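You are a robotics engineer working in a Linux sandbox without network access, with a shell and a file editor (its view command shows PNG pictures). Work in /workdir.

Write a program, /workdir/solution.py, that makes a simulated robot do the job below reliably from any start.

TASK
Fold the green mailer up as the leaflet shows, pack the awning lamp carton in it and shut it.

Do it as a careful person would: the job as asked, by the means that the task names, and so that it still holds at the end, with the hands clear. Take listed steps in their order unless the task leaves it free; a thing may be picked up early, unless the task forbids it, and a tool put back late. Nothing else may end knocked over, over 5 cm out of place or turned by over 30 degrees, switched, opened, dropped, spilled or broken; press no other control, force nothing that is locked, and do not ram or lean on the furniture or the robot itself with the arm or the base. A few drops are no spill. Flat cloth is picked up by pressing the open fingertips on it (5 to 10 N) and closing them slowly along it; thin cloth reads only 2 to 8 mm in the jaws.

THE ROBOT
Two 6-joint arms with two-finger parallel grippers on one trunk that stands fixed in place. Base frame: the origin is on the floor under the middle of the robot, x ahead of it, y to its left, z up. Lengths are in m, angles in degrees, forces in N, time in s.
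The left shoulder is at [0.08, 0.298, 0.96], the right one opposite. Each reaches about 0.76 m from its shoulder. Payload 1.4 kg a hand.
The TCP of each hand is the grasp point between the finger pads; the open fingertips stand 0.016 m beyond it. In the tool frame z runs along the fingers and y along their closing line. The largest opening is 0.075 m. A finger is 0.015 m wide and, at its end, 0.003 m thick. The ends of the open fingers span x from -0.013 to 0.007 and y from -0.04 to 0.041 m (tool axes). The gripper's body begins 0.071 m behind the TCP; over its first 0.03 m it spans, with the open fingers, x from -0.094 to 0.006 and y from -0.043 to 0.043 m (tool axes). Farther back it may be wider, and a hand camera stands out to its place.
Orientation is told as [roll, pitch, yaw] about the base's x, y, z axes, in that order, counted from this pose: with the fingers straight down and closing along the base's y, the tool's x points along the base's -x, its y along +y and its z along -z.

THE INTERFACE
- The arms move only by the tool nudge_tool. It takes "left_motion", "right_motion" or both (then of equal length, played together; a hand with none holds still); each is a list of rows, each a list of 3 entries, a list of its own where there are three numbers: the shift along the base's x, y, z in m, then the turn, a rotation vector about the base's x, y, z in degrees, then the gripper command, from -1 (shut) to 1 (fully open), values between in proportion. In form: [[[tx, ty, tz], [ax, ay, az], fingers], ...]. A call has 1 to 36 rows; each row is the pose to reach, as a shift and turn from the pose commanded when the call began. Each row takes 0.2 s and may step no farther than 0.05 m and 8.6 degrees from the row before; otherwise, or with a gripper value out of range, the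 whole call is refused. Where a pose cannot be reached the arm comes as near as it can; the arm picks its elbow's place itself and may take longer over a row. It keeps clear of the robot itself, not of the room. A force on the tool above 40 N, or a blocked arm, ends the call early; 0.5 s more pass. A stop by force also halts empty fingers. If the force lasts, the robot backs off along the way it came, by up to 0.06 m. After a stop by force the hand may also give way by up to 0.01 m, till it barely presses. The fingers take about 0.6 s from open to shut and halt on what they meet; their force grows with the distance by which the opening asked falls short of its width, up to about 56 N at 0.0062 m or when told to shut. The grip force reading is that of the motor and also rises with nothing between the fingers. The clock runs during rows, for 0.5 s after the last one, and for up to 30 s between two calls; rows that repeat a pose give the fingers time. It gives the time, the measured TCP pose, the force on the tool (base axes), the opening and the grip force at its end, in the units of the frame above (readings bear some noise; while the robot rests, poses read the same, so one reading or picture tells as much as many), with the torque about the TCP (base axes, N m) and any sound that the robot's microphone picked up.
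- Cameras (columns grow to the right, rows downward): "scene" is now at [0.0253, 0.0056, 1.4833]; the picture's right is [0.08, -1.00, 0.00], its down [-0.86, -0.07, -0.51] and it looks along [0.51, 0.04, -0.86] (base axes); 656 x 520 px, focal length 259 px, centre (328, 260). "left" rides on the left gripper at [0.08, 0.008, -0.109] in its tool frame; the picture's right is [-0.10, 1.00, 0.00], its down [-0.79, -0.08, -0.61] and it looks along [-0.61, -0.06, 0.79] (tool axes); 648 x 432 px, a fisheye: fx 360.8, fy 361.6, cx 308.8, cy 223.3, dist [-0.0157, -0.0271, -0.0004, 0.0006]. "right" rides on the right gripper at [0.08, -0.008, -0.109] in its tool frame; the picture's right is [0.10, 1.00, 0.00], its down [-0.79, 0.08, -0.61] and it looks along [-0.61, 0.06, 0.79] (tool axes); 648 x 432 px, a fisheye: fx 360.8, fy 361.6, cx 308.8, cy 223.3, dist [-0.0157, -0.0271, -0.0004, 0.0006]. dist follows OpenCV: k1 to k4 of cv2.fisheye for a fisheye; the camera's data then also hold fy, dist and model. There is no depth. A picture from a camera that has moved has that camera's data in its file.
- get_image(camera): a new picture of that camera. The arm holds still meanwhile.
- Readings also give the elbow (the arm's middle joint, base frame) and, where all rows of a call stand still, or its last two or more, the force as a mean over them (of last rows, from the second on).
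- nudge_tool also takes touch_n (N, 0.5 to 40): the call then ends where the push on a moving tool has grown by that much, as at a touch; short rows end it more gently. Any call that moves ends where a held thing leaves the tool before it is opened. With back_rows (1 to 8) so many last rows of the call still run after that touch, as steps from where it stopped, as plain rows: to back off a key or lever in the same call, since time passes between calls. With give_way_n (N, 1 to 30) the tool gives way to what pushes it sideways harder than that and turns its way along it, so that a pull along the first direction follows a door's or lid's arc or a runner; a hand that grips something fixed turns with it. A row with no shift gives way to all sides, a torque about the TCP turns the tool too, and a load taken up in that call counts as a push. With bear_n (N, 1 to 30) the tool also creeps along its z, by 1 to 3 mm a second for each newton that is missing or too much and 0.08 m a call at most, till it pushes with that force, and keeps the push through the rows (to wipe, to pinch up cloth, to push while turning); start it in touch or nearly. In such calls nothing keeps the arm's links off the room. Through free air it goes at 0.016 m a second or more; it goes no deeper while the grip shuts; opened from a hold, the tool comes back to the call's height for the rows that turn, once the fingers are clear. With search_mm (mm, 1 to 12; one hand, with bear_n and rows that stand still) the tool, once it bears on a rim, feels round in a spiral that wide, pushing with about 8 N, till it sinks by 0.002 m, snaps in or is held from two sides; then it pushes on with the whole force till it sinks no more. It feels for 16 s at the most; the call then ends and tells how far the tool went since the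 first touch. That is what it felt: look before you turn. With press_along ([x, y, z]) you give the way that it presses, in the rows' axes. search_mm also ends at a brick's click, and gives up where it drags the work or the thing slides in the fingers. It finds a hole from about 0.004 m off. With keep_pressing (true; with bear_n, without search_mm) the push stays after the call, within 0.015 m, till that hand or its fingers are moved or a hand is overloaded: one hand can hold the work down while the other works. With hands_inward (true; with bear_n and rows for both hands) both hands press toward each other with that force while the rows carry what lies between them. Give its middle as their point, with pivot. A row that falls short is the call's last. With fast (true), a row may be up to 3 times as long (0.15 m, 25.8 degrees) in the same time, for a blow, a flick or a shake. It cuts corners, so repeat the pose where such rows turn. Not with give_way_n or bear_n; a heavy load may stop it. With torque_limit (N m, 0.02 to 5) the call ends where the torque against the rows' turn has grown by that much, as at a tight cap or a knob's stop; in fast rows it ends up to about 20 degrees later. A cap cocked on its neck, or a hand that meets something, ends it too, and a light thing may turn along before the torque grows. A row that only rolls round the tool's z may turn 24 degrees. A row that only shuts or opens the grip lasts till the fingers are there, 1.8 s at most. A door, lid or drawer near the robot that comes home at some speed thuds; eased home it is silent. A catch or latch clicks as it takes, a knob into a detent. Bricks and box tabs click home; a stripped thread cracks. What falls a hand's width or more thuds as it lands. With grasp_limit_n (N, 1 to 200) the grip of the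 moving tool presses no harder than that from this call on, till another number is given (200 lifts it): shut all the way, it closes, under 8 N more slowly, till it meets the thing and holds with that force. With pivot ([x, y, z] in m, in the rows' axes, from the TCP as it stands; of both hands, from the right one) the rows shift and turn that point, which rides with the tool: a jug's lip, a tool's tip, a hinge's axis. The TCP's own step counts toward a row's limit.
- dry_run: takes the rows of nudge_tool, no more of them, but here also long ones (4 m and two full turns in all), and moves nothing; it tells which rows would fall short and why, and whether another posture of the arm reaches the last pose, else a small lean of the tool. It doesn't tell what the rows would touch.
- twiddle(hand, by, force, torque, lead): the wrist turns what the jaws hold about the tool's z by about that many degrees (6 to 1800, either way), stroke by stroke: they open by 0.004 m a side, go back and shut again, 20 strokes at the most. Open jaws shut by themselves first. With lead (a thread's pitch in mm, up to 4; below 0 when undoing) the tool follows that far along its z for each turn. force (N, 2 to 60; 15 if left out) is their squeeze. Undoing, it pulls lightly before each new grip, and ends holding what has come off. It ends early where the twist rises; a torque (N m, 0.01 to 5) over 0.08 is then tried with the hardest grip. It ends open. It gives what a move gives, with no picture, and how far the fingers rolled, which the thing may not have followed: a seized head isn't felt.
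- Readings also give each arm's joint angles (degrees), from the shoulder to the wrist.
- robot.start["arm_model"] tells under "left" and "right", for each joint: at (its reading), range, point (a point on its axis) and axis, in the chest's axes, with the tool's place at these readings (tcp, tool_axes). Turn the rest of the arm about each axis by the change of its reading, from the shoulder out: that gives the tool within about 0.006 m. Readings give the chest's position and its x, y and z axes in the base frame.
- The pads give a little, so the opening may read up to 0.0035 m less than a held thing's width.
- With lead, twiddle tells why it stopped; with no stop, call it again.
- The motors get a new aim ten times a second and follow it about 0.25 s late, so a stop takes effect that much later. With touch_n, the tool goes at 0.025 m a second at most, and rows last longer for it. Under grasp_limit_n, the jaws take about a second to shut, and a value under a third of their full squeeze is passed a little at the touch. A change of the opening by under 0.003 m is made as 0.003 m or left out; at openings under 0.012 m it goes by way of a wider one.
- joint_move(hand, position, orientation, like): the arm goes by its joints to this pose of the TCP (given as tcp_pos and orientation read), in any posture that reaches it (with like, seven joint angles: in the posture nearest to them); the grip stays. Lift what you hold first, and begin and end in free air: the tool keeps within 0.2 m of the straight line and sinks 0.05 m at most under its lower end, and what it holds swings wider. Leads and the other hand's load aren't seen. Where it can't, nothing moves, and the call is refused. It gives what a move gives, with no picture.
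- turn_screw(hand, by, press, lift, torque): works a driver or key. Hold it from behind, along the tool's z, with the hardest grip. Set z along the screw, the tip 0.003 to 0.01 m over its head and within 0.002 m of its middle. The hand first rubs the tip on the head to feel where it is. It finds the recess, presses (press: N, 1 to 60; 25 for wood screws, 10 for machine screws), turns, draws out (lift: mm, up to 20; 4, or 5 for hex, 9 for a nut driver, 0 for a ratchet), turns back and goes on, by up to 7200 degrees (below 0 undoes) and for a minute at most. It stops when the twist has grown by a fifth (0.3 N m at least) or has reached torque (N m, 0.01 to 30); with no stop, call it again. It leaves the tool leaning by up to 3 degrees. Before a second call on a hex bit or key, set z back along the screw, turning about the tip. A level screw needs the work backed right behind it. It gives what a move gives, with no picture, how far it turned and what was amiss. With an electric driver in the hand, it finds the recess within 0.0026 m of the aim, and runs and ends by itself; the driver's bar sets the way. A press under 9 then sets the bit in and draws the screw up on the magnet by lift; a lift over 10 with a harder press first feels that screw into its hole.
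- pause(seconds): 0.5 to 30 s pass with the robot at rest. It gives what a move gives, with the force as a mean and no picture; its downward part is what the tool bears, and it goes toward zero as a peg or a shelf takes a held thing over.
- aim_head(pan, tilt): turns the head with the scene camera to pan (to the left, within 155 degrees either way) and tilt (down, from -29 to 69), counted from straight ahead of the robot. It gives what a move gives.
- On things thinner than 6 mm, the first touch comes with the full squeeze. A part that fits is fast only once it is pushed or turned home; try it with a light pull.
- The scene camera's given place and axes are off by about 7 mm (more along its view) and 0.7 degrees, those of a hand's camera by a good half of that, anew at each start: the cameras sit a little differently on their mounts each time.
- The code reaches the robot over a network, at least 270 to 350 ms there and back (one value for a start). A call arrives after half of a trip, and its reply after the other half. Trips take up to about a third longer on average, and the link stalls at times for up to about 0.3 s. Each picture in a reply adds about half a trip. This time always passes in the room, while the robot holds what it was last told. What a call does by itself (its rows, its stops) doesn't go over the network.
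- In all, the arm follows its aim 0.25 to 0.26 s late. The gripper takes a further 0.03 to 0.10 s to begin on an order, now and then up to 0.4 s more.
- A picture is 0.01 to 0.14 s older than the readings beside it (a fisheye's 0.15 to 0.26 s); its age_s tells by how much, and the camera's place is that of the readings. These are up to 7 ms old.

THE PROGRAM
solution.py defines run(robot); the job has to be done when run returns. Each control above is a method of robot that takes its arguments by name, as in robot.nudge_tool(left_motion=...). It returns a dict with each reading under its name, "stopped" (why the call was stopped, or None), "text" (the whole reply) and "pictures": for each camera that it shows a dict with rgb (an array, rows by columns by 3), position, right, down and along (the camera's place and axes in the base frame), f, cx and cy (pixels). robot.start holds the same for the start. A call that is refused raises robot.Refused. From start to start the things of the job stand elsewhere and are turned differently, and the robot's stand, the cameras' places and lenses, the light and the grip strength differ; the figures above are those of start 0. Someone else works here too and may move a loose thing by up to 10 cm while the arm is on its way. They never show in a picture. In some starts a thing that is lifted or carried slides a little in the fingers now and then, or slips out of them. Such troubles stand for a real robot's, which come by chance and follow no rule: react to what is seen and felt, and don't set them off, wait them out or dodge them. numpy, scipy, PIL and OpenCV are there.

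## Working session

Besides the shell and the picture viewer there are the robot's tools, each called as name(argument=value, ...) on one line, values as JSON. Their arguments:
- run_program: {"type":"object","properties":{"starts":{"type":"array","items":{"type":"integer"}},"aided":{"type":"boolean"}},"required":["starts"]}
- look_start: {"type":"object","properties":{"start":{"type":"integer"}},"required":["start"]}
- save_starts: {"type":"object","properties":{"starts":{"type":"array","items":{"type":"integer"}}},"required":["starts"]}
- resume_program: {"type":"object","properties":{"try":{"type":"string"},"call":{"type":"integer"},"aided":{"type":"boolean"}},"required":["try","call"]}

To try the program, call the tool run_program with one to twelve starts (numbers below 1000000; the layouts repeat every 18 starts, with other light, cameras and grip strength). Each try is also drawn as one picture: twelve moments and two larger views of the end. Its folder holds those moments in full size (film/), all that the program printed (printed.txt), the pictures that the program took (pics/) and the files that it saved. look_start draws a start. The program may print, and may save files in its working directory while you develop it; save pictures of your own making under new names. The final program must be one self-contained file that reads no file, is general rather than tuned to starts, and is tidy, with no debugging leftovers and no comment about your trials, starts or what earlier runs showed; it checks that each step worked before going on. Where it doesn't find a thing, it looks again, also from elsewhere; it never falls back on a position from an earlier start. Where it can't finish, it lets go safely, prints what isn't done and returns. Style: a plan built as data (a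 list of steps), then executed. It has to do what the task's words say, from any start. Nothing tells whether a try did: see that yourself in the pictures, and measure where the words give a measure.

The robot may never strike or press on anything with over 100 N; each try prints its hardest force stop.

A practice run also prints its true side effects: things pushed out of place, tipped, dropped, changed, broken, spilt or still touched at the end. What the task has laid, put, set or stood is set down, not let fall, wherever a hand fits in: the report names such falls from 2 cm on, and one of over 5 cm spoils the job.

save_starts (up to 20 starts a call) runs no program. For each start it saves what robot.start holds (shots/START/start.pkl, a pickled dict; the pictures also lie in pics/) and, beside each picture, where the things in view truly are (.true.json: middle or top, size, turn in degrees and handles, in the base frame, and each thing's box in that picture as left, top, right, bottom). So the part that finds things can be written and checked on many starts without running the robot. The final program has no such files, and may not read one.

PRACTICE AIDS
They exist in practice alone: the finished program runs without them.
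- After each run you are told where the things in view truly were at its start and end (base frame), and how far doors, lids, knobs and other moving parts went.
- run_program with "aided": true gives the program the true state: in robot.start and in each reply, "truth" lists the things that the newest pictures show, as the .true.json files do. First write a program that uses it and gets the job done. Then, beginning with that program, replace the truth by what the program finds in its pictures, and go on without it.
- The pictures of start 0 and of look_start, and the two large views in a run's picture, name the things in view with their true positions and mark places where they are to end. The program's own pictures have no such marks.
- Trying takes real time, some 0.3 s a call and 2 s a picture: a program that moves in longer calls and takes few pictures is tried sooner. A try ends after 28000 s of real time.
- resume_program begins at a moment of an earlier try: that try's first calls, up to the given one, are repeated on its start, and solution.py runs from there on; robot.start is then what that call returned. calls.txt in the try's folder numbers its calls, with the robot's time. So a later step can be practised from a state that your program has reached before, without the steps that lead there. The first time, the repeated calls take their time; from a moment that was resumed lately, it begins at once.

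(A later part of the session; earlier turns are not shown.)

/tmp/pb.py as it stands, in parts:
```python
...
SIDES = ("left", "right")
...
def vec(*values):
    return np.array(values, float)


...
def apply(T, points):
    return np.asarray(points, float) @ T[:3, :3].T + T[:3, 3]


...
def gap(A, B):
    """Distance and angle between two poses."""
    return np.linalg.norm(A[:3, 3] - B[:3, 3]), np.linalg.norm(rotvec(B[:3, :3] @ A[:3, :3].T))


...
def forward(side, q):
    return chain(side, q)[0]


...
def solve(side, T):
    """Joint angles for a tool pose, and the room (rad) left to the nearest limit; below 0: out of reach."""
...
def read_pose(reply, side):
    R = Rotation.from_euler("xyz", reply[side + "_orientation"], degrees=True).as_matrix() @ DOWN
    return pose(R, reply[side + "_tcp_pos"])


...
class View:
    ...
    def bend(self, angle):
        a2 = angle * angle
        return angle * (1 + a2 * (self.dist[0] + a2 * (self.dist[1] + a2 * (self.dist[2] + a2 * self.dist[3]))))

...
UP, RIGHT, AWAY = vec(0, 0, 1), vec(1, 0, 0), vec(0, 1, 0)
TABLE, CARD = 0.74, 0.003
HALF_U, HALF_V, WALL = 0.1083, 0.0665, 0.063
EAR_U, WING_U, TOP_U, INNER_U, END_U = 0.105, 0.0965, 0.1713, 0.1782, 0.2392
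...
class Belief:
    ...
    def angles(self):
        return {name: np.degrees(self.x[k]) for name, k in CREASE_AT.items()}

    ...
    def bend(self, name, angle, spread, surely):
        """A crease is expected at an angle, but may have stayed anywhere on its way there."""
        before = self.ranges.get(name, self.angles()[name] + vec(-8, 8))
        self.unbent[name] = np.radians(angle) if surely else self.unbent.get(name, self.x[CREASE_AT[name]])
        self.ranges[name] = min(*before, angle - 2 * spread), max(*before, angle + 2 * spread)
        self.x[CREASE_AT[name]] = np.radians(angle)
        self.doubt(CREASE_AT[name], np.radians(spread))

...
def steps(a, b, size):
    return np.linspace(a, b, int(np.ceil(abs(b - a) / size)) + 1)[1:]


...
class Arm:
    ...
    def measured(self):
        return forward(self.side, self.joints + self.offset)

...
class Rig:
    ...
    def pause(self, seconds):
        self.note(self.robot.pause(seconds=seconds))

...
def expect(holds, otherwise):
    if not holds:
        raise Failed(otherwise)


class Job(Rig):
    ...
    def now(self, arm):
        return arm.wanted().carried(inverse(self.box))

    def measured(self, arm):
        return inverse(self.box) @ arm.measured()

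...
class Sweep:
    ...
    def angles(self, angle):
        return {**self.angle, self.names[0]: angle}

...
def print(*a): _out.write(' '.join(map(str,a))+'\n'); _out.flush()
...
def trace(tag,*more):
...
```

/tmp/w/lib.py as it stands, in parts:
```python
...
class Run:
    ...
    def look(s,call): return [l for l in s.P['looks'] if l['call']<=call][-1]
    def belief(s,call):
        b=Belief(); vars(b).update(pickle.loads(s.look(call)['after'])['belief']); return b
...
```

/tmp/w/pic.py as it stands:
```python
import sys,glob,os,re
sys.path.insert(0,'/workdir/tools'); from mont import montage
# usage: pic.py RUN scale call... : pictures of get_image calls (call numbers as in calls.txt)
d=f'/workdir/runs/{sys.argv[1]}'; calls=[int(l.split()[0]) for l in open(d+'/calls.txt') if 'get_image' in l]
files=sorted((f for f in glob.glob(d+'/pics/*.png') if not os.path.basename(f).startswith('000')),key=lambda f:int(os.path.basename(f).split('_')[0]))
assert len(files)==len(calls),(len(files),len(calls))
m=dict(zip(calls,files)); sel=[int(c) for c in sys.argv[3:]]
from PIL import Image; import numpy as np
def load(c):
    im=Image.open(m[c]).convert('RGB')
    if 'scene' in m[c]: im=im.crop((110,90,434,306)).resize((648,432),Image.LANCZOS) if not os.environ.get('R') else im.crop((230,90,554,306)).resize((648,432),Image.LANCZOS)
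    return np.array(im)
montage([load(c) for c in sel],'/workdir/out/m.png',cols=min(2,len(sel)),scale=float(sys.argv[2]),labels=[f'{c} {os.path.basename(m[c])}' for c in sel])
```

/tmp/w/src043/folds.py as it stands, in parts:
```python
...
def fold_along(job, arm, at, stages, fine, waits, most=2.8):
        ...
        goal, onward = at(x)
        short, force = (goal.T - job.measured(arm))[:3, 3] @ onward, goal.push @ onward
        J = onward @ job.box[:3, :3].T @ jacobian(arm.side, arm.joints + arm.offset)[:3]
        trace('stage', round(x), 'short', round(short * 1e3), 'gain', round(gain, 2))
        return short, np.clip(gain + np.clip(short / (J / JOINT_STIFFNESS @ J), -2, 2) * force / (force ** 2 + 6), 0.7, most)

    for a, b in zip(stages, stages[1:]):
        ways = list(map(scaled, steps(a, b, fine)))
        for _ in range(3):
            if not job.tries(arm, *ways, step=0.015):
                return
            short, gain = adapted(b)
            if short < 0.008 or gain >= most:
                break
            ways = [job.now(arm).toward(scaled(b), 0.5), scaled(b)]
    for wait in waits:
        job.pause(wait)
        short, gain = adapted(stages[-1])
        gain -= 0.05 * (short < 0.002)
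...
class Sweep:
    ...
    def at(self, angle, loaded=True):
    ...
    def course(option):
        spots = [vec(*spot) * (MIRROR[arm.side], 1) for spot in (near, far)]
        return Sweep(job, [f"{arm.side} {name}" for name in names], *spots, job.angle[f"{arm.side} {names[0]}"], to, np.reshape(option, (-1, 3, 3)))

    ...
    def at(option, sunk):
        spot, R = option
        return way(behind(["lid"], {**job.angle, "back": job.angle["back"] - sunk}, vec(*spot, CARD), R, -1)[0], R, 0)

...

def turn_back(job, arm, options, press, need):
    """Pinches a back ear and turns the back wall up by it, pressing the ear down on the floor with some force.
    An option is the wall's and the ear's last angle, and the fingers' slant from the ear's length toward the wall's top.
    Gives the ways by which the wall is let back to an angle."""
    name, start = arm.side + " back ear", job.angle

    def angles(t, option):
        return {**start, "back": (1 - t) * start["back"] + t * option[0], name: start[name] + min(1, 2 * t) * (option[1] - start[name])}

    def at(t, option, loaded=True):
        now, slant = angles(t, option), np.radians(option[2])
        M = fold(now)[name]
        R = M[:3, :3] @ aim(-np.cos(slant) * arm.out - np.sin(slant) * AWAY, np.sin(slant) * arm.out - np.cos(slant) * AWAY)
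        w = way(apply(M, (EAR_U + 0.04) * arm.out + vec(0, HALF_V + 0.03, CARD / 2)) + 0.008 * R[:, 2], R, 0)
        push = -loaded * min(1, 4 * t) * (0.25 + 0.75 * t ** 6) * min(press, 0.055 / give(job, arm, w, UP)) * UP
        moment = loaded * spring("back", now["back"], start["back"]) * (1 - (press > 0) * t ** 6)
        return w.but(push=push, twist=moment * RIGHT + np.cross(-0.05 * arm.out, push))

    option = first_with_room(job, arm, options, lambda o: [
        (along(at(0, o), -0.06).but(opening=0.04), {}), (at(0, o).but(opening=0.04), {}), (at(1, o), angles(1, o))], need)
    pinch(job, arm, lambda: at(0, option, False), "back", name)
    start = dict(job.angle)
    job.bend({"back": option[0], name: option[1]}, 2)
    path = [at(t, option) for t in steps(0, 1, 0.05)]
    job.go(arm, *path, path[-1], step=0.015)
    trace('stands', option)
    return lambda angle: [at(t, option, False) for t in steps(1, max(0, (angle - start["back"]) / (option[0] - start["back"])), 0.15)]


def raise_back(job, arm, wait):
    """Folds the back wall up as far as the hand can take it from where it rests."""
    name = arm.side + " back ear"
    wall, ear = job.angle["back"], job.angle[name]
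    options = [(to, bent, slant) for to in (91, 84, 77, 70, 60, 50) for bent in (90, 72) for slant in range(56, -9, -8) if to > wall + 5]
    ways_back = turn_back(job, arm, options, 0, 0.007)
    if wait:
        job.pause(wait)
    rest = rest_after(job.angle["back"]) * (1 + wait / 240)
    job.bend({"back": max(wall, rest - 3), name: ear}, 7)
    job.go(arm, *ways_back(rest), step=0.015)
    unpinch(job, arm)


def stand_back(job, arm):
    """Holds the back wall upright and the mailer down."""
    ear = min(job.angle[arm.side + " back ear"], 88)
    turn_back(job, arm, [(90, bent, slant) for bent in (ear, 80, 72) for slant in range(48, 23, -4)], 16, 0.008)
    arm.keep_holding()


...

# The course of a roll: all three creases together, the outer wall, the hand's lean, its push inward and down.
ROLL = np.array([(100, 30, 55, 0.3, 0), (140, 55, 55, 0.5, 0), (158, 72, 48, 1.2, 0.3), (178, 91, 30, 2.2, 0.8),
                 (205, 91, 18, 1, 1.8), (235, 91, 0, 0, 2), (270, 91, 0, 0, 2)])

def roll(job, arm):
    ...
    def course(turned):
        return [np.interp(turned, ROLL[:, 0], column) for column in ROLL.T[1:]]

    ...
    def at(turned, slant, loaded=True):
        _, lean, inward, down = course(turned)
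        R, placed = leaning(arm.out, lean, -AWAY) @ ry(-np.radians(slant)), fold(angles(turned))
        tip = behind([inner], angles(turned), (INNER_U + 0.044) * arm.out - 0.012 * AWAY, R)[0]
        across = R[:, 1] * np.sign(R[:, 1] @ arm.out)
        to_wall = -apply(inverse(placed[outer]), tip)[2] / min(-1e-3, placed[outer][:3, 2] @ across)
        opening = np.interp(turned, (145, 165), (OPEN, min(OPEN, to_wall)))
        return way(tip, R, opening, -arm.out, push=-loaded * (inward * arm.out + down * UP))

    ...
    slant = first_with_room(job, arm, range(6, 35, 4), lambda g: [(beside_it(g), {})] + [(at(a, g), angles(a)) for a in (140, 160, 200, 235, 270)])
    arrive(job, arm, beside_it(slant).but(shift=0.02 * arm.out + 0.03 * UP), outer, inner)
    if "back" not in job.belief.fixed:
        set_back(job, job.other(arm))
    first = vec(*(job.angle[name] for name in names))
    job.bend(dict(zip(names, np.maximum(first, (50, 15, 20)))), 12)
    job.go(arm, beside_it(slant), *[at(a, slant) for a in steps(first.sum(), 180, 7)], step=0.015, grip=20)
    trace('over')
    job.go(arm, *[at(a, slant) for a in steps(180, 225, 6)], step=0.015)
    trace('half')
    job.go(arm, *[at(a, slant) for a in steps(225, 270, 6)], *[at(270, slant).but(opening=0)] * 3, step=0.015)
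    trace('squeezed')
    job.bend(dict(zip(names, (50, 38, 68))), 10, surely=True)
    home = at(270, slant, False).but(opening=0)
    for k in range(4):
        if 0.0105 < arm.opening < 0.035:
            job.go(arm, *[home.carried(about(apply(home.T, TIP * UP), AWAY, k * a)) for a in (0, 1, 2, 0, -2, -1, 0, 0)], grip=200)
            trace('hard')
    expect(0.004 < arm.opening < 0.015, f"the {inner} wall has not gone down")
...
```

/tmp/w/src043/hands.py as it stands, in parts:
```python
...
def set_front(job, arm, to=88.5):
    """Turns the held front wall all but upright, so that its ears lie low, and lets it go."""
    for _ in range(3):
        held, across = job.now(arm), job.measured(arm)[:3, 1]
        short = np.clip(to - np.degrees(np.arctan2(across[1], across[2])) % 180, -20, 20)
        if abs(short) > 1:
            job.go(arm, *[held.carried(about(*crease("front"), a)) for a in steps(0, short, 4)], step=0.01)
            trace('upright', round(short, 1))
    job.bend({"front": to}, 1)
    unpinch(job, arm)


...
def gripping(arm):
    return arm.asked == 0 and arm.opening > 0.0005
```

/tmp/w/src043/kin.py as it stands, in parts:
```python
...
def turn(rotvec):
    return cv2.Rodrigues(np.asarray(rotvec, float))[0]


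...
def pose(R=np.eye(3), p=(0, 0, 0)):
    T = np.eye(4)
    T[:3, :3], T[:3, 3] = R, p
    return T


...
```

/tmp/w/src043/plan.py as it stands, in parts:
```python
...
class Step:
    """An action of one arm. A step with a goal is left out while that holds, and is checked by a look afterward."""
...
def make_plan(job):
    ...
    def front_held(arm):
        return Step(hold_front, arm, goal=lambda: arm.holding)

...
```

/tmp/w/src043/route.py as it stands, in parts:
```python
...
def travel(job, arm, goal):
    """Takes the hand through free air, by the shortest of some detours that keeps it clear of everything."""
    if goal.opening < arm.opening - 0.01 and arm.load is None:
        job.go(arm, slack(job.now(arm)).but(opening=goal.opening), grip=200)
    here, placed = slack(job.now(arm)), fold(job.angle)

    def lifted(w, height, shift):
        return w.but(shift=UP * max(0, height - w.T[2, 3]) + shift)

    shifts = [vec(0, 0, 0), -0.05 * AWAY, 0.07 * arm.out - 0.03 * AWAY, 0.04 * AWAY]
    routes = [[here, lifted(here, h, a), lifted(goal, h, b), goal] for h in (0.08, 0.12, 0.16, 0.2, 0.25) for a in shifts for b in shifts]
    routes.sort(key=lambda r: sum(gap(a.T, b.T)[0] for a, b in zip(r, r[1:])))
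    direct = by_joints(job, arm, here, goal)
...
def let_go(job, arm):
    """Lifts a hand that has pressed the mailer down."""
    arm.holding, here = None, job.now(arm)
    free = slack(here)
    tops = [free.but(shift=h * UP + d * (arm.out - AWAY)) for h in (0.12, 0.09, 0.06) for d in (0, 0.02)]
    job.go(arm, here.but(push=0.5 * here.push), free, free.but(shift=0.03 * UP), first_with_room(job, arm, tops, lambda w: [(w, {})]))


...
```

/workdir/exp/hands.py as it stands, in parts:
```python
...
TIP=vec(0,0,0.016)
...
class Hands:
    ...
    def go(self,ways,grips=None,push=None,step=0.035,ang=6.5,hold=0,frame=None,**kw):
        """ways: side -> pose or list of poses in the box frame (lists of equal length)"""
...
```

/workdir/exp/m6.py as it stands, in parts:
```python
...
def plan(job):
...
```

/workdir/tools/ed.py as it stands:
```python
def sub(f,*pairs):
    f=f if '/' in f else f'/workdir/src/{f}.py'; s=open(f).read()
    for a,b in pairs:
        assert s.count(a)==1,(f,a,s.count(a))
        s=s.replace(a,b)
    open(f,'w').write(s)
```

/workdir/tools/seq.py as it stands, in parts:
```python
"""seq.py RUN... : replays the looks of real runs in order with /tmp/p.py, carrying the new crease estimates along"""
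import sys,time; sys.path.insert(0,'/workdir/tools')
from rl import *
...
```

```bash
cd /workdir; python3 - <<'E'
import sys; sys.path.insert(0,'/workdir/tools')
from ed import sub
sub('src/folds.py',
('def turn_back(job, arm, options, press, need):','def turn_back(job, arm, options, height, press, need):'),
('"""Pinches a back ear and turns the back wall up by it, pressing the ear down on the floor with some force.','"""Pinches a back ear at some height and turns the back wall up by it, pressing the ear down on the floor with some force.'),
('(EAR_U + 0.04) * arm.out + vec(0, HALF_V + 0.03, CARD / 2)','(EAR_U + 0.039) * arm.out + vec(0, HALF_V + height, CARD / 2)'),
('turn_back(job, arm, options, 0, 0.007)','turn_back(job, arm, options, 0.03, 0, 0.007)'),
('range(48, 23, -4)], 16, 0.008)','range(48, 23, -4)], 0.041, 16, 0.008)'),
('"""Holds the back wall upright and the mailer down."""','"""Holds the back wall upright and the mailer down, with the fingers above the front ear."""'),
('''the hand's lean, its push inward and down.
ROLL = np.array([(100, 30, 55, 0.3, 0), (140, 55, 55, 0.5, 0), (158, 72, 48, 1.2, 0.3), (178, 91, 30, 2.2, 0.8),
                 (205, 91, 18, 1, 1.8), (235, 91, 0, 0, 2), (270, 91, 0, 0, 2)])''',
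'''the hand's lean, its push inward and down,
# and how far from its crease the inner wall is touched.
ROLL = np.array([(100, 30, 55, 0.3, 0, 0.042), (140, 55, 55, 0.5, 0, 0.039), (158, 72, 48, 1.2, 0.3, 0.037), (178, 91, 30, 2.2, 1, 0.037),
                 (205, 91, 18, 1, 2, 0.04), (235, 91, 0, 0, 2, 0.044), (270, 91, 0, 0, 2, 0.044)])'''),
('_, lean, inward, down = course(turned)','_, lean, inward, down, touched = course(turned)'),
('(INNER_U + 0.044) * arm.out - 0.012 * AWAY','(INNER_U + touched) * arm.out - 0.012 * AWAY'),
('''steps(180, 225, 6)], step=0.015)
    trace('half')
    job.go(arm, *[at(a, slant) for a in steps(225, 270, 6)]''','''steps(180, 237, 6)], step=0.015)
    trace('half')
    job.pause(14)
    job.go(arm, *[at(a, slant) for a in steps(237, 270, 6)]'''))
sub('src/route.py',
('''keeps it clear of everything."""
''','''keeps it clear of everything."""
    if arm.holding:
        let_go(job, arm)
'''))
sub('src/plan.py',('Step(hold_front, arm, goal=lambda: arm.holding)','Step(hold_front, arm, goal=lambda: arm.holding and gripping(arm))'))
sub('src/hands.py',('''    for _ in range(3):
        held, across = job.now(arm), job.measured(arm)[:3, 1]
''','''    before = apply(job.measured(arm), TIP * UP)
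    for _ in range(3):
        held, across = job.now(arm), job.measured(arm)[:3, 1]
'''),('''    job.bend({"front": to}, 1)
    unpinch''','''    expect((apply(job.measured(arm), TIP * UP) - before)[1] > 0.0032, "the front wall is blocked")
    job.bend({"front": to}, 1)
    unpinch'''))
E
f() { sed -E 's/box\[.*carton[^ ]+//; s/ \[[0-9]+,[0-9,]+\] / /' | cut -c1-190; }; grep -m1 plan runs/043_start127/log.txt;  sed -n '/STAGE 4/,$p' runs/043_start127/log.txt | grep -v -E "stage 148|look.* $|^== (stand_by)" | head -40 | f
```

```text
      plan right right 2.3 [(0.41, -0.18, -90), (0.45, -0.18, -90)]
STAGE 4 draw the blank to the work place
== drag r right inner [150] 301s @422,-181,-87  
  pinched [155] 311s @424,-147,-89 r[227,-10,33]w4 RI=28 RT=6 back=34
    look 156 r  RI:45/34 RT:-0/11 MOVED
  dragged [158] 312s @454,-151,-89 r[221,-11,40]w2 RI=34 RT=11
  dragged [161] 316s @465,-165,-89 r[223,-13,41]w2 
  dragged [164] 318s @467,-174,-90 r[223,-11,41]w2 
STAGE 5 raise the front wall
== raise_front l [167] 322s @467,-169,-90  RI=18 RT=1
      travel spare -0.007 [np.float64(-0.035), np.float64(0.034)]
  rocked [177] 347s @469,-169,-90 tilt(13, 14) l[-31,-153,46]w0 r[76,192,54]w0 
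  under [178] 351s @469,-169,-90 tilt(12, 14) l[-25,-124,7]w0 r[77,193,54]w0 
  holds [183] 362s @475,-169,-90 tilt(28, 32) l[-25,-130,7]w0 r[-2,44,-5]w0 LO=3 RO=3
  started [184] 365s @480,-169,-90 tilt(36, 40) l[-24,-88,53]w0 r[-2,39,-5]w0 back=40
  stage 78 short -11 gain 1.0 [185] 366s @481,-169,-90 tilt(37, 40) l[-22,-84,54]w0 r[-2,38,-5]w0 front=7
  stage 113 short 12 gain 0.72 [186] 368s @486,-169,-92 tilt(36, 40) l[-17,-81,58]w0 r[-2,38,-5]w0 front=15
  stage 113 short 6 gain 1.01 [187] 370s @486,-169,-92 tilt(36, 40) l[-16,-73,63]w0 r[-2,39,-5]w0 front=22
STAGE 6 fold the far front ear in
== hold_front r [203] 422s @495,-159,-102  
   TEXT 207 right hand SHORT: row 7 (row 7: joint 4 at its end (1 is at the shoulder); short by 0.031 m and 4.0 degrees)
hold_front: the right hand was stopped
      option 4 -0.008
== hold_front r [210] 432s @495,-159,-102  front=25
      option 16 -0.022
      travel spare -0.004 [np.float64(-0.008), np.float64(-0.017)]
   TEXT 212 right hand SHORT: row 15 (row 15: the arm would meet the robot's body; short by 0.011 m and 0.0 degrees) the right wrist leant on something, up to 7 N
   TEXT 215 right hand SHORT: row 1 (row 1: the arm would meet the robot's body; short by 0.016 m and 2.0 degrees)
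hold_front: the right hand was stopped
      option 4 -0.007
fold the far front ear in: hold_front has not worked
  RECOVER [218] 446s @495,-159,-102 r[54,-171,68]w52 
      option 4 -0.008
== hold_front r [226] 462s @495,-159,-102  
      option 16 -0.032
   TEXT 228 right hand SHORT: row 24 (row 24: the arm would meet the robot's body; short by 0.015 m and 2.0 degrees) the right wrist leant on something, up to 10 N
hold_front: the right hand was stopped
      option 4 -0.01
== hold_front r [231] 483s @495,-159,-102  
      option 16 -0.031
   TEXT 233 right hand SHORT: row 3 (row 3: the arm would meet the robot's body; short by 0.012 m and 0.0 degrees)
```

```bash
cd /workdir; sed -n '/STAGE 0/,/STAGE 6/p' runs/043_start127/log.txt | grep -E "look|STAGE" | sed -E 's/ carton[^ ]+//; s/^ +look //' | awk 'NR<=3 || NR>=30' | cut -c1-110; sed -n '/STAGE 5/,/STAGE 6/p' runs/043_start127/log.txt | grep -E "stage 148" | cut -c1-150 | head -3; python3 /tmp/w/pic.py 043_start127 0.8 $(grep get_image runs/043_start127/calls.txt | awk '$1>166 && $1<180 {print $1}' | tr '\n' ' ')
```

```text
STAGE 0 lay the blank out and start its side panels
12 r [318,169] box[4,-4]-1  
15 r [267,174] box[5,-4]-1  
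138 r [346,190,346,189] box[5,-10]-1  
146 r [319,132] box[4,-9]-1  
STAGE 4 draw the blank to the work place
151 r [401,211] box[4,-10]-2  
156 r [329,164,331,165] box[5,-8]-2 RI:45/34 RT:-0/11 MOVED
159 r [336,187] box[6,-9]-2 RI:45/35 RT:-0/11 
162 r [330,193] box[6,-9]-1 RI:44/36 RT:-0/9 
165 r [362,149] box[6,-9]-2  
STAGE 5 raise the front wall
169 l [294,192] box[5,-9]-2  
174 r [251,101] box[5,-9]-2  
200 l [228,173,229,173,228,173,229,173] box[8,-8]-2 LFE:-14/0 front:79/32 RFE:-33/-1 LBE:95/90 
STAGE 6 fold the far front ear in
  stage 148 short -12 gain 1.26 [188] 371s @500,-161,-102 tilt(9, 10) l[-14,-80,7]w0 r[1,48,-5]w0 front=57 back=32
  stage 148 short -12 gain 1.02 [189] 374s @500,-161,-102 tilt(9, 10) l[-14,-80,8]w0 r[1,48,-5]w0 
  stage 148 short -11 gain 0.73 [191] 379s @500,-161,-102 tilt(9, 10) l[-13,-80,9]w0 r[0,47,-5]w0 
```

View /workdir/out/m.png

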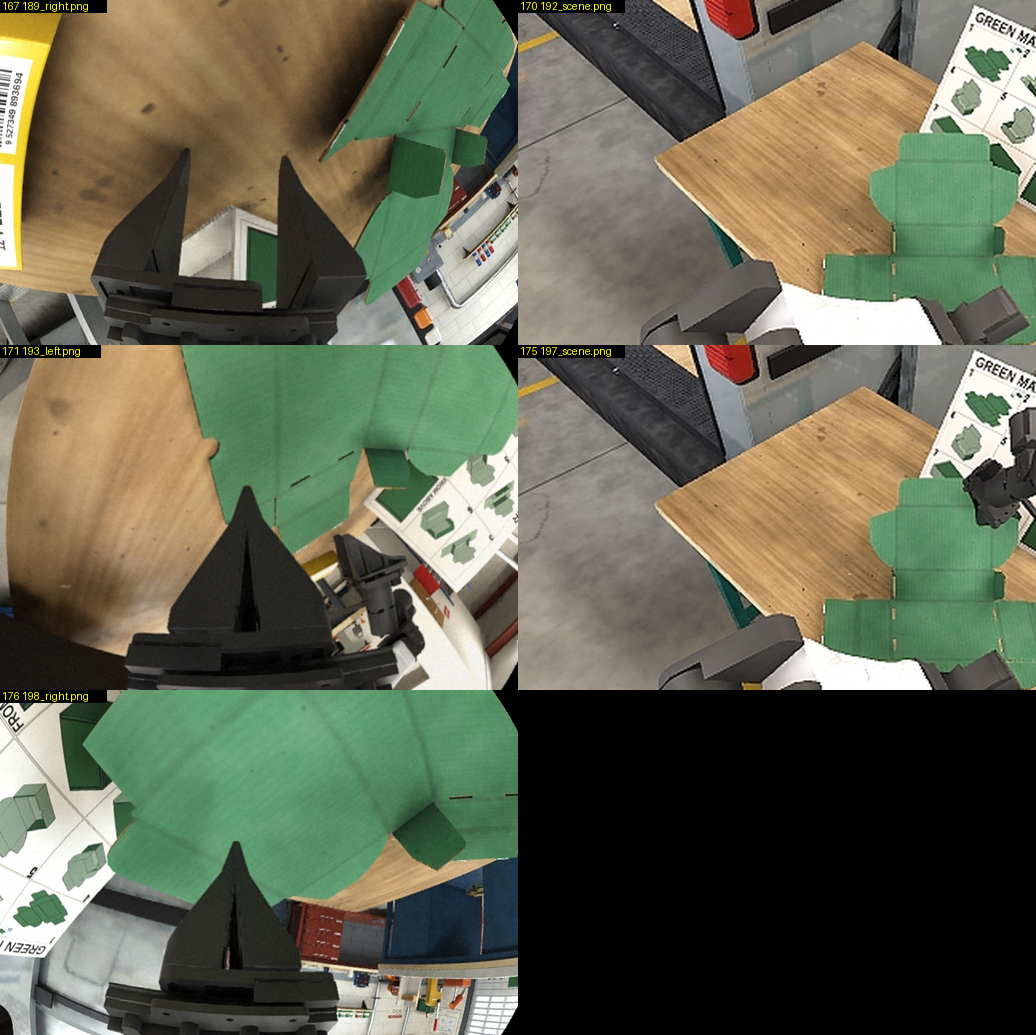

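```bash
cd /workdir; cat > /tmp/w/a.py <<'E'
exec(open('/tmp/w/lib.py').read())
r=Run('043_start127')
for c in list(range(163,190)):
    e=r.log[c]
    if e['name']!='nudge_tool': continue
    out=''
    for side in SIDES:
        if side+'_motion' not in e['kw']: continue
        want,off,push=e['want'][side]; q=solve(side,read_pose(e['r'],side))[0]
        out+=f" {side[0]} rows{len(e['kw'][side+'_motion'])} got-want {(forward(side,q)[:3,3]-forward(side,want)[:3,3])*1e3} off {np.degrees(off)} q {np.degrees(q).round()}"
    print(c,out)
for c in (169,174):
    b=r.belief(c); print({k:round(v) for k,v in b.angles().items() if abs(v)>2 and 'ear' not in k}, r.look(c)['angles']['back'])
E
python3 /tmp/w/a.py | cut -c1-200; grep TEXT runs/043_start127/log.txt | head -3 | cut -c1-200
```

```text
165  r rows4 got-want [ 30.  -17.9   4.9] off [-2.5  0.2 -0.3  3.1 -3.8  1.5] q [-28.  79. -69. -13. -28. -39.]
168  l rows1 got-want [-3.1  1.9 -0.7] off [-0.1 -0.9  2.  -1.2  1.8  1.6] q [ 46.   9.  10. -19.  -2.  45.]
169  l rows20 got-want [-0.4  0.2 -1.1] off [-0.1 -0.9  2.  -1.2  1.8  1.6] q [-67.  41.   1. -74. -17.  32.]
172  l rows1 got-want [-2.9  3.2 -3.8] off [-0.3 -1.1  1.9 -1.5  2.   1.5] q [-68.  44.   3. -77. -18.  32.]
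173  r rows1 got-want [ 37.5 -21.    0.4] off [-2.1  1.9  0.6  3.9 -2.5  1.3] q [-28.  78. -64. -19. -28. -37.]
174  r rows18 got-want [40.7 -9.8 19.9] off [-2.1  1.9  0.6  3.9 -2.5  1.3] q [  6.  44. -19. -63. -15. -41.]
177  r rows11 got-want [ 38.8 -15.7  16.5] off [-2.4  0.9  0.2  3.8 -3.3  1.6] q [  5.  62. -38. -59. -14. -41.]
178  l rows12 got-want [-0.  -2.6  3.6] off [-0.3 -1.1  1.9 -1.5  2.   1.5] q [-65.  51.   0. -84. -16.  35.]
179  r rows9 got-want [ 35.1 -16.9  -4.3] off [-2.4  0.9  0.2  3.8 -3.3  1.6] q [  5.  50. -22. -61. -14. -40.]
180  r rows6 got-want [ 34.5 -15.7  -1.7] off [-2.4  0.9  0.2  3.8 -3.3  1.6] q [ 12.  44. -11. -57. -18. -25.]
181  r rows17 got-want [ 29.2 -14.3  -1.5] off [-2.4  0.9  0.2  3.8 -3.3  1.6] q [ 12.  50.  -5. -69. -19. -25.]
182  r rows3 got-want [ 24.9 -13.6  -0.2] off [-2.4  0.9  0.2  3.8 -3.3  1.6] q [ 12.  50.  -4. -69. -19. -25.]
183  r rows1 got-want [ 23.7 -13.8   1.5] off [-2.4  0.9  0.2  3.8 -3.3  1.6] q [ 12.  51.  -4. -69. -19. -25.]
184  l rows8 got-want [27.3 -3.3 13.1] off [-0.3 -1.1  1.9 -1.5  2.   1.5] q [-60.  47.   0. -88. -16.  39.]
185  l rows4 got-want [10.2 -4.3  1.8] off [-0.3 -1.1  1.9 -1.5  2.   1.5] q [-58.  46.   2. -90.  -9.  42.]
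186  l rows5 got-want [-10.7  -6.5   5.6] off [-0.3 -1.1  1.9 -1.5  2.   1.5] q [-55.  45.   4. -93.  -1.  45.]
187  l rows2 got-want [-2.5 -7.8 10.2] off [-0.3 -1.1  1.9 -1.5  2.   1.5] q [-55.  45.   4. -95.  -1.  46.]
188  l rows5 got-want [-17.7  12.4 -25.8] off [-0.3 -1.1  1.9 -1.5  2.   1.5] q [ -50.   51.    6. -101.    8.   48.]
{'back': 33, 'left inner': 11, 'right inner': 18} 33.8
{'back': 34, 'left inner': 11, 'right inner': 18} 33.8
   TEXT 207 right hand SHORT: row 7 (row 7: joint 4 at its end (1 is at the shoulder); short by 0.031 m and 4.0 degrees)
   TEXT 212 right hand SHORT: row 15 (row 15: the arm would meet the robot's body; short by 0.011 m and 0.0 degrees) the right wrist leant on something, up to 7 N
   TEXT 215 right hand SHORT: row 1 (row 1: the arm would meet the robot's body; short by 0.016 m and 2.0 degrees)
```

```bash
cd /workdir; cat > /tmp/w/a.py <<'E'
exec(open('/tmp/w/lib.py').read())
import glob
r=Run('043_start127')
for c in list(range(150,166)):
    e=r.log[c]
    if e['name']!='nudge_tool' or 'right_motion' not in e['kw']: continue
    side='right'; want,off,push=e['want'][side]; q=solve(side,read_pose(e['r'],side))[0]
    print(c,len(e['kw'][side+'_motion']),(forward(side,q)[:3,3]-forward(side,want)[:3,3])*1e3,np.degrees(q).round(),np.array(e['r']['right_joint angles']).round(),e['r']['right_wrist_force'],[l for l in e['r']['text'].split('\n') if not l.startswith(('left','right_','chest','time','head'))])
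# errors at looks (free air), all runs
for d in sorted(glob.glob('/workdir/runs/04[23]_start*')):
    r=Run(os.path.basename(d)); bad=[]; al=[]
    for l in r.P['looks']:
        e=r.log.get(l['call'])
        if not e or e['name']!='nudge_tool' or len(l['sides'])!=1 or l['sides'][0]+'_motion' not in e['kw'] or e['r']['stopped']: continue
        side=l['sides'][0]; want,off,push=e['want'][side]; dist,ang=gap(read_pose(e['r'],side),forward(side,want))
        if e['r'][side+'_opening']>0.015 or e['r'][side+'_opening']<0.001:
            al.append(dist*1e3)
            if dist>0.009: bad.append((l['call'],side[0],round(dist*1e3)))
    print(d[-12:],np.percentile(al,[50,90]),bad[:9])
E
python3 /tmp/w/a.py | cut -c1-220
```

```text
151 9 [ 0.1 -6.   2.4] [-27.  59. -31. -13. -28. -38.] [-27.  59.   0.  59.  77.  62. -38.] [-6.9, 4.4, -0.2] ["right joints allow a turn about the tool's z of: [160.0, -80.0]"]
154 13 [ 2.7 -6.9  3. ] [-24.  60. -19. -26. -28. -34.] [-24.  60.   0.  71.  64.  62. -34.] [3.0, -7.3, 7.4] ["right joints allow a turn about the tool's z of: [150.0, -80.0]"]
155 3 [-1.  11.8 11.8] [-23.  60. -19. -23. -32. -33.] [-23.  60.   0.  71.  67.  58. -33.] [2.1, -2.6, 3.6] ["right joints allow a turn about the tool's z of: [150.0, -80.0]"]
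156 2 [-4.3  8.7 19.3] [-21.  64. -31. -17. -33. -31.] [-21.  64.   0.  59.  73.  57. -31.] [-8.1, 2.1, 4.9] ["right joints allow a turn about the tool's z of: [150.0, -90.0]"]
159 2 [-1.4 15.  19.3] [-23.  70. -42. -11. -33. -33.] [-23.  70.   0.  48.  80.  57. -33.] [-5.6, 5.9, 4.0] ["right joints allow a turn about the tool's z of: [160.0, -80.0]"]
162 1 [ 0.8 15.3 19.5] [-24.  72. -45.  -9. -33. -34.] [-24.  72.   0.  45.  81.  57. -34.] [-9.2, 7.3, 4.8] ["right joints allow a turn about the tool's z of: [160.0, -80.0]"]
165 4 [ 30.  -17.9   4.9] [-28.  79. -69. -13. -28. -39.] [-28.  79.   0.  22.  76.  62. -39.] [-6.3, 4.2, -0.2] ["right joints allow a turn about the tool's z of: [0.0, -80.0]"]
s/042_start0 [4.7 8.6] [(22, 'l', 11), (116, 'r', 10), (121, 'r', 12), (356, 'r', 18), (437, 'r', 15)]
s/042_start1 [4.8 9.6] [(40, 'r', 11), (63, 'r', 14), (76, 'r', 14), (118, 'l', 9), (123, 'l', 11), (137, 'r', 12), (176, 'r', 13), (259, 'r', 36), (454, 'r', 10)]
/042_start10 [ 4.7 10.6] [(50, 'l', 10), (53, 'l', 9), (135, 'r', 11), (149, 'l', 11), (160, 'l', 12), (179, 'l', 13), (305, 'r', 14), (323, 'r', 14), (343, 'r', 9)]
/042_start13 [4.5 9.3] [(40, 'l', 11), (76, 'l', 10), (122, 'r', 9), (136, 'l', 16), (147, 'l', 15)]
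/042_start15 [ 5.2 10.7] [(40, 'l', 11), (63, 'l', 11), (76, 'l', 10), (122, 'r', 13), (166, 'l', 15), (305, 'l', 9), (308, 'l', 10), (332, 'r', 16), (349, 'r', 10)]
s/042_start2 [3.9 8.1] [(11, 'r', 10), (76, 'l', 11), (89, 'l', 11), (390, 'r', 15), (471, 'r', 19)]
s/042_start3 [ 4.8 10.6] [(17, 'r', 12), (62, 'l', 11), (65, 'l', 11), (88, 'l', 10), (101, 'l', 11), (161, 'l', 10), (172, 'l', 11), (188, 'l', 12), (192, 'l', 10)]
s/042_start4 [ 4.8 10.1] [(22, 'l', 12), (40, 'l', 11), (63, 'l', 10), (76, 'l', 10), (121, 'r', 12), (135, 'l', 10), (146, 'l', 11)]
s/042_start5 [4.3 8.1] [(89, 'l', 11), (149, 'l', 12), (180, 'l', 21), (189, 'l', 16), (252, 'r', 10), (298, 'l', 11), (411, 'r', 13), (479, 'r', 10)]
s/042_start6 [3.6 7.5] [(11, 'r', 10), (150, 'l', 12), (161, 'l', 11)]
s/042_start7 [5.3 8.6] [(40, 'l', 9), (75, 'l', 10), (88, 'l', 9), (134, 'r', 9), (159, 'l', 12)]
s/042_start8 [ 6.3 11.3] [(79, 'l', 10), (124, 'r', 11), (169, 'l', 21), (178, 'l', 17), (198, 'l', 13), (203, 'l', 10), (206, 'l', 10), (211, 'l', 10), (223, 'l', 11)]
043_start126 [ 4.1 10.2] [(22, 'l', 11), (43, 'l', 9), (79, 'l', 9), (124, 'r', 12), (131, 'l', 9), (138, 'l', 12), (149, 'l', 12), (269, 'l', 11), (378, 'r', 13)]
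043_start127 [ 6.3 18.6] [(37, 'r', 39), (63, 'r', 12), (76, 'r', 12), (116, 'l', 9), (121, 'l', 9), (146, 'r', 9), (165, 'r', 35), (174, 'r', 46), (204, 'r', 41)]
043_start129 [ 5.4 12.7] [(56, 'l', 10), (91, 'l', 11), (104, 'l', 10), (151, 'r', 10), (176, 'l', 11), (260, 'l', 15), (303, 'l', 15), (314, 'l', 10), (317, 'l', 11)]
043_start130 [ 5.1 10.6] [(22, 'l', 11), (40, 'l', 9), (63, 'l', 11), (121, 'r', 11), (146, 'l', 11), (165, 'l', 20), (370, 'r', 15), (395, 'r', 11), (398, 'r', 13)]
043_start131 [ 6.7 12.4] [(51, 'l', 18), (54, 'l', 17), (64, 'l', 9), (67, 'l', 9), (77, 'l', 12), (90, 'l', 13), (143, 'l', 9), (150, 'l', 14), (161, 'l', 17)]
043_start134 [4.3 8.6] [(79, 'l', 11), (124, 'r', 12), (160, 'l', 11), (179, 'l', 10), (390, 'r', 13), (414, 'r', 12)]
043_start135 [4.  8.5] [(37, 'l', 10), (122, 'r', 10), (166, 'l', 12), (269, 'l', 9), (372, 'r', 13)]
043_start136 [4.2 8.5] [(146, 'l', 13), (157, 'l', 11), (424, 'r', 14), (454, 'r', 11)]
043_start137 [ 5.5 11.1] [(50, 'l', 11), (306, 'r', 13), (324, 'r', 12), (371, 'r', 12), (392, 'r', 13), (439, 'r', 12), (442, 'r', 10), (457, 'r', 14)]
043_start138 [4.8 9.8] [(89, 'l', 10), (108, 'l', 9), (148, 'l', 15), (159, 'l', 13), (408, 'r', 11), (411, 'r', 11), (426, 'r', 10), (473, 'r', 12), (491, 'r', 15)]
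043_start141 [ 4.6 10.1] [(40, 'l', 10), (63, 'l', 11), (88, 'l', 9), (101, 'l', 10), (147, 'r', 14), (161, 'l', 10), (191, 'l', 12), (295, 'l', 25), (322, 'r', 10)]
043_start143 [4.5 8.7] [(57, 'l', 10), (83, 'l', 10), (116, 'l', 9), (167, 'l', 12), (393, 'r', 16), (429, 'r', 15)]
```

```bash
cd /workdir; cat > /tmp/w/a.py <<'E'
exec(open('/tmp/w/lib.py').read())
r=Run('043_start127'); side='right'; C=None
for c in sorted(r.log):
    e=r.log[c]
    if e['name']!='nudge_tool': continue
    R=read_pose(e['r'],side)
    if C is None: C=R; continue
    rows=e['kw'].get(side+'_motion')
    if rows: C=pose(turn(np.radians(rows[-1][1]))@C[:3,:3],C[:3,3]+rows[-1][0])
    if e['r']['stopped']: C=R
    want,off,push=e['want'][side]
    if rows and (28<c<44 or 146<c<175): print(c,len(rows),'read-cmd',(R-C)[:3,3]*1e3,round(np.degrees(gap(R,C)[1]),1),'cmd-want',(C-forward(side,want))[:3,3]*1e3,'want',np.degrees(want).round().astype(int),push.round(),[l[:90] for l in e['r']['text'].split('\n') if not l.startswith(('left','right','chest','time','head'))])
E
python3 /tmp/w/a.py | cut -c1-220; sed -n '/^JOINT_LOW/,/^$/p;/^def solve/,/^def /p' src/kin.py
```

```text
29 12 read-cmd [-20.5 -10.1   0.2] 4.0 cmd-want [ 9.7  0.3 -1.4] want [ -7  25  48 -93 -21  38] [ 1.  1. -1.] []
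30 3 read-cmd [ 7.9 13.  17.9] 6.6 cmd-want [ 5.7 -0.5  4.8] want [ -7  24  48 -93 -21  38] [0. 0. 0.] []
31 8 read-cmd [ 9.2 19.6 25.5] 7.5 cmd-want [-2.7 -3.  -3.7] want [ -9  67 -37 -26 -26 -14] [0. 0. 0.] []
34 2 read-cmd [ 5.5 18.3 25.4] 5.6 cmd-want [-3.4 -6.  -3.5] want [-11  72 -47 -18 -25 -20] [0. 0. 0.] []
37 3 read-cmd [41.  -7.3  6.4] 11.0 cmd-want [-4.1 -5.7 -3.4] want [-14  76 -64  -3 -24 -24] [0. 0. 0.] []
40 12 read-cmd [-3.9  6.1 -7.2] 2.7 cmd-want [-0.4 -6.3  2. ] want [-11  38   4 -44   0 -14] [0. 0. 0.] []
43 2 read-cmd [3.9 5.3 8.8] 1.1 cmd-want [-6.  -5.  -8.5] want [-12  42   6 -49   1 -15] [0. 0. 0.] []
151 9 read-cmd [ 0.9 -5.6  3.3] 2.3 cmd-want [-0.8 -0.4 -0.9] want [-27  60 -31 -12 -28 -38] [0. 0. 0.] []
154 13 read-cmd [  0.7 -15.3   2.1] 2.2 cmd-want [2.  8.3 0.9] want [-23  61 -19 -25 -29 -34] [-0.  1. -1.] []
155 3 read-cmd [-0.8  5.6  6.6] 2.7 cmd-want [-0.2  6.2  5.2] want [-23  60 -19 -25 -29 -34] [0. 0. 0.] []
156 2 read-cmd [-4.2  2.4 19.6] 2.3 cmd-want [-0.2  6.3 -0.2] want [-21  66 -31 -21 -30 -30] [0. 0. 0.] []
159 2 read-cmd [ 2.9 19.9 22.4] 4.4 cmd-want [-4.2 -4.9 -3.1] want [-23  72 -43 -13 -29 -33] [0. 0. 0.] []
162 1 read-cmd [ 5.2 20.1 22.6] 5.0 cmd-want [-4.4 -4.8 -3. ] want [-24  73 -46 -11 -29 -35] [0. 0. 0.] []
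165 4 read-cmd [ 31.9 -11.4   9.8] 8.7 cmd-want [-1.9 -6.5 -4.9] want [-27  84 -76  -2 -28 -39] [0. 0. 0.] []
173 1 read-cmd [ 39.4 -14.5   5.3] 10.5 cmd-want [-1.9 -6.5 -4.9] want [-27  84 -76  -2 -28 -39] [0. 0. 0.] []
174 18 read-cmd [ 42.6 -11.   24. ] 14.0 cmd-want [-1.9  1.2 -4. ] want [  8  46 -23 -50 -12 -36] [0. 0. 0.] []
JOINT_LOW = np.radians([-148, -88, -88, -178, -88, -118])
JOINT_HIGH = np.radians([148, 118, 85, -2, 88, 118])

def solve(side, T):
    """Joint angles for a tool pose, and the room (rad) left to the nearest limit; below 0: out of reach."""
    centre = T[:3, 3] - T[:3, :3] @ WRIST_TO_TCP - arm_base(side)
    yaw = np.arctan2(centre[1], centre[0])
    M = rz(-yaw) @ T[:3, :3] @ DOWN
    pitch = np.arctan2(M[0, 2], M[2, 2])
    swing = np.arcsin(np.clip(M[1, 2], -1, 1))
    roll = -np.arctan2(M[1, 0], M[1, 1])
    r = np.hypot(centre[0], centre[1]) - 0.02 + WRIST_LINK * np.sin(pitch)
    h = centre[2] + WRIST_LINK * np.cos(pitch)
    c = (r * r + h * h - UPPER_ARM ** 2 - FOREARM ** 2) / (2 * UPPER_ARM * FOREARM)
    bend = np.arccos(np.clip(c, -1, 1))
    shoulder = np.arctan2(r, h) - np.arctan2(FOREARM * np.sin(bend), UPPER_ARM + FOREARM * np.cos(bend))
    elbow = bend - np.pi / 2 + FOREARM_BEND
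    q = vec(yaw, shoulder, elbow, pitch - shoulder - elbow, swing, roll)
    room = min((q - JOINT_LOW).min(), (JOINT_HIGH - q).min(), bend - 0.25 if c < 1 else 0.75 - c)
    return q, room


def read_pose(reply, side):
```

```bash
cd /workdir; cat > /tmp/w/a.py <<'E'
exec(open('/tmp/w/lib.py').read())
r=Run('043_start127'); side='right'; C=None
for c in sorted(r.log):
    e=r.log[c]
    if e['name']!='nudge_tool': continue
    R=read_pose(e['r'],side)
    if C is None: C=R; continue
    rows=e['kw'].get(side+'_motion')
    if rows: C=pose(turn(np.radians(rows[-1][1]))@C[:3,:3],C[:3,3]+rows[-1][0])
    if e['r']['stopped']: C=R
    if rows and (25<c<50 or 150<c<212): print(c,len(rows),'read-cmd q',np.degrees(solve(side,R)[0]-solve(side,C)[0]).round().astype(int),'cmd q',np.degrees(solve(side,C)[0]).round().astype(int),'F',np.round(e['r']['right_wrist_force']),'M',e['r']['right_moment'],round(e['r']['right_opening']*1e3))
print(r.log[165]['r']['text'][-420:])
E
python3 /tmp/w/a.py | cut -c1-220
```

```text
26 8 read-cmd q [ 0  1 -1  1  2  1] cmd q [-12   9  49 -76 -23  31] F [ 4. -1. -1.] M [-0.07, 0.06, -0.08] 56
29 12 read-cmd q [-2 -2  1  5  1 -1] cmd q [ -6  25  47 -94 -20  39] F [-9. -6. 12.] M [-0.28, 0.22, -0.02] 56
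30 3 read-cmd q [ 0 -2  0 -1 -6  0] cmd q [ -6  23  47 -91 -20  39] F [-2.  0.  9.] M [0.12, -0.25, 0.01] 2
31 8 read-cmd q [ 0 -3  1 -1 -7  4] cmd q [ -9  68 -38 -25 -25 -15] F [-4.  1.  4.] M [0.38, 0.11, -0.14] 2
34 2 read-cmd q [ 0 -3  1  1 -5  3] cmd q [-12  73 -48 -17 -24 -21] F [-9.  4.  4.] M [0.47, 0.07, -0.16] 2
37 3 read-cmd q [  0  -3   2 -10  -1   1] cmd q [-15  77 -65  -2 -23 -25] F [-9.  4. -1.] M [-0.1, -0.69, -0.04] 50
40 12 read-cmd q [ 0  2 -1  2 -1  1] cmd q [-11  37   5 -45   1 -15] F [ 5. -1. -2.] M [0.1, 0.04, -0.03] 75
43 2 read-cmd q [ 0 -1 -1  1 -1  1] cmd q [-12  42   7 -50   2 -16] F [0. 2. 1.] M [0.08, 0.05, -0.03] 75
46 12 read-cmd q [ 0 -4 -2  2  0  1] cmd q [-12  48   9 -55   1 -16] F [-0.  2. 13.] M [-0.31, 0.04, 0.02] 75
47 4 read-cmd q [-1 -2 -2  2  0 -2] cmd q [-10  45  10 -56   3 -12] F [ 5. -4. 10.] M [0.48, 0.08, 0.23] 59
48 3 read-cmd q [-1 -2 -3  2  0 -2] cmd q [ -8  44  11 -57   7 -10] F [ 4. -4. 11.] M [0.51, 0.07, 0.16] 59
49 11 read-cmd q [-1 -4  0  1  3 -3] cmd q [  7  49  10 -55  37   8] F [-3. -2. 12.] M [0.35, 0.06, 0.08] 58
151 9 read-cmd q [ 0 -1  1 -1  2  1] cmd q [-27  61 -32 -11 -29 -39] F [-7.  4. -0.] M [-0.1, -0.03, -0.03] 56
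154 13 read-cmd q [-1  0 -1  1  2 -1] cmd q [-22  60 -18 -26 -30 -33] F [ 3. -7.  7.] M [-0.43, 0.12, 0.12] 56
155 3 read-cmd q [ 0  0 -1  2 -2  0] cmd q [-23  59 -18 -25 -30 -33] F [ 2. -3.  4.] M [0.26, -0.09, 0.1] 4
156 2 read-cmd q [-1 -2  1  3 -2 -2] cmd q [-21  67 -32 -20 -31 -29] F [-8.  2.  5.] M [0.26, -0.2, 0.21] 2
159 2 read-cmd q [ 1 -3  2  2 -4  2] cmd q [-24  73 -44 -12 -28 -34] F [-6.  6.  4.] M [0.22, -0.06, -0.1] 2
162 1 read-cmd q [ 1 -3  2  1 -5  2] cmd q [-25  74 -46 -10 -28 -36] F [-9.  7.  5.] M [0.29, 0.05, -0.1] 2
165 4 read-cmd q [ 0 -3  3 -9 -1  1] cmd q [-28  83 -72  -4 -27 -40] F [-6.  4. -0.] M [-0.18, -0.53, -0.03] 50
173 1 read-cmd q [  0  -5   8 -14  -1   2] cmd q [-28  83 -72  -4 -27 -40] F [-0. -0. -1.] M [0.02, -0.02, -0.03] 0
174 18 read-cmd q [ -2  -3   4 -14  -3  -5] cmd q [  8  47 -24 -49 -11 -35] F [-7.  0.  1.] M [-0.07, -0.08, 0.03] 0
177 11 read-cmd q [ -2  -3   5 -13  -3  -3] cmd q [  7  65 -43 -46 -12 -38] F [-10.  -1.  -1.] M [0.03, 0.0, -0.02] 0
179 9 read-cmd q [ -3   1   3 -11  -3  -4] cmd q [  8  48 -24 -50 -11 -36] F [ 8.  0. -0.] M [0.01, 0.02, 0.06] 0
180 6 read-cmd q [ -3   0   2 -12   2  -3] cmd q [ 15  44 -13 -45 -20 -22] F [ 7.  3. -2.] M [-0.06, -0.13, 0.01] 0
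181 17 read-cmd q [ -2  -7   1 -12  -1  -2] cmd q [ 15  57  -6 -57 -18 -23] F [ 1. -1. 13.] M [-0.05, 0.18, 0.0] 0
182 3 read-cmd q [ -3 -10   0 -15  -1  -2] cmd q [ 15  60  -4 -54 -18 -23] F [ 3. -0. 19.] M [-0.01, 0.15, -0.07] 0
183 1 read-cmd q [ -3 -11  -1 -15  -2  -2] cmd q [ 15  61  -3 -54 -17 -23] F [ 3. -1. 21.] M [-0.02, 0.17, -0.01] 0
200 8 read-cmd q [ -3  -2   5 -15   2  -3] cmd q [ 15  41 -20 -37 -20 -22] F [-0. -1.  0.] M [-0.07, -0.1, 0.01] 0
204 11 read-cmd q [ -7   6  -3  -6 -10  -6] cmd q [  6   2  45 -74 -25 -73] F [ 6.  0. -1.] M [-0.09, 0.09, -0.08] 36
207 12 read-cmd q [-20 -19   4   2 -26  -6] cmd q [  31   50   77 -178    8  -69] F [ 1. -2.  2.] M [0.0, 0.1, 0.01] 36
208 4 read-cmd q [-19 -19   3   4 -25  -5] cmd q [  30   49   77 -181    6  -71] F [-1.  0. -2.] M [-0.02, 0.14, -0.02] 52
211 1 read-cmd q [-19 -19   3   4 -25  -5] cmd q [  30   49   77 -181    6  -71] F [-2. -0. -4.] M [-0.01, 0.04, -0.02] 36
7]
right_wrist_force: [-6.3, 4.2, -0.2]
right_moment: [-0.18, -0.53, -0.03]
right_opening: 0.0505
right_gripper_force: 0.1
right_joint angles: [-27.5, 79.0, 0.0, 21.6, 76.4, 62.4, -39.0]
right_elbow: [0.3081, -0.4291, 1.0111]
right joints allow a turn about the tool's z of: [0.0, -80.0]
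chest position: [-0.0001, 0.0001, 0.96]
chest axes: [[1.0, 0.0, 0.0], [0.0, 1.0, 0.0], [0.0, 0.0, 1.0]]
head pan, tilt: [-0.1, 57.9]
```

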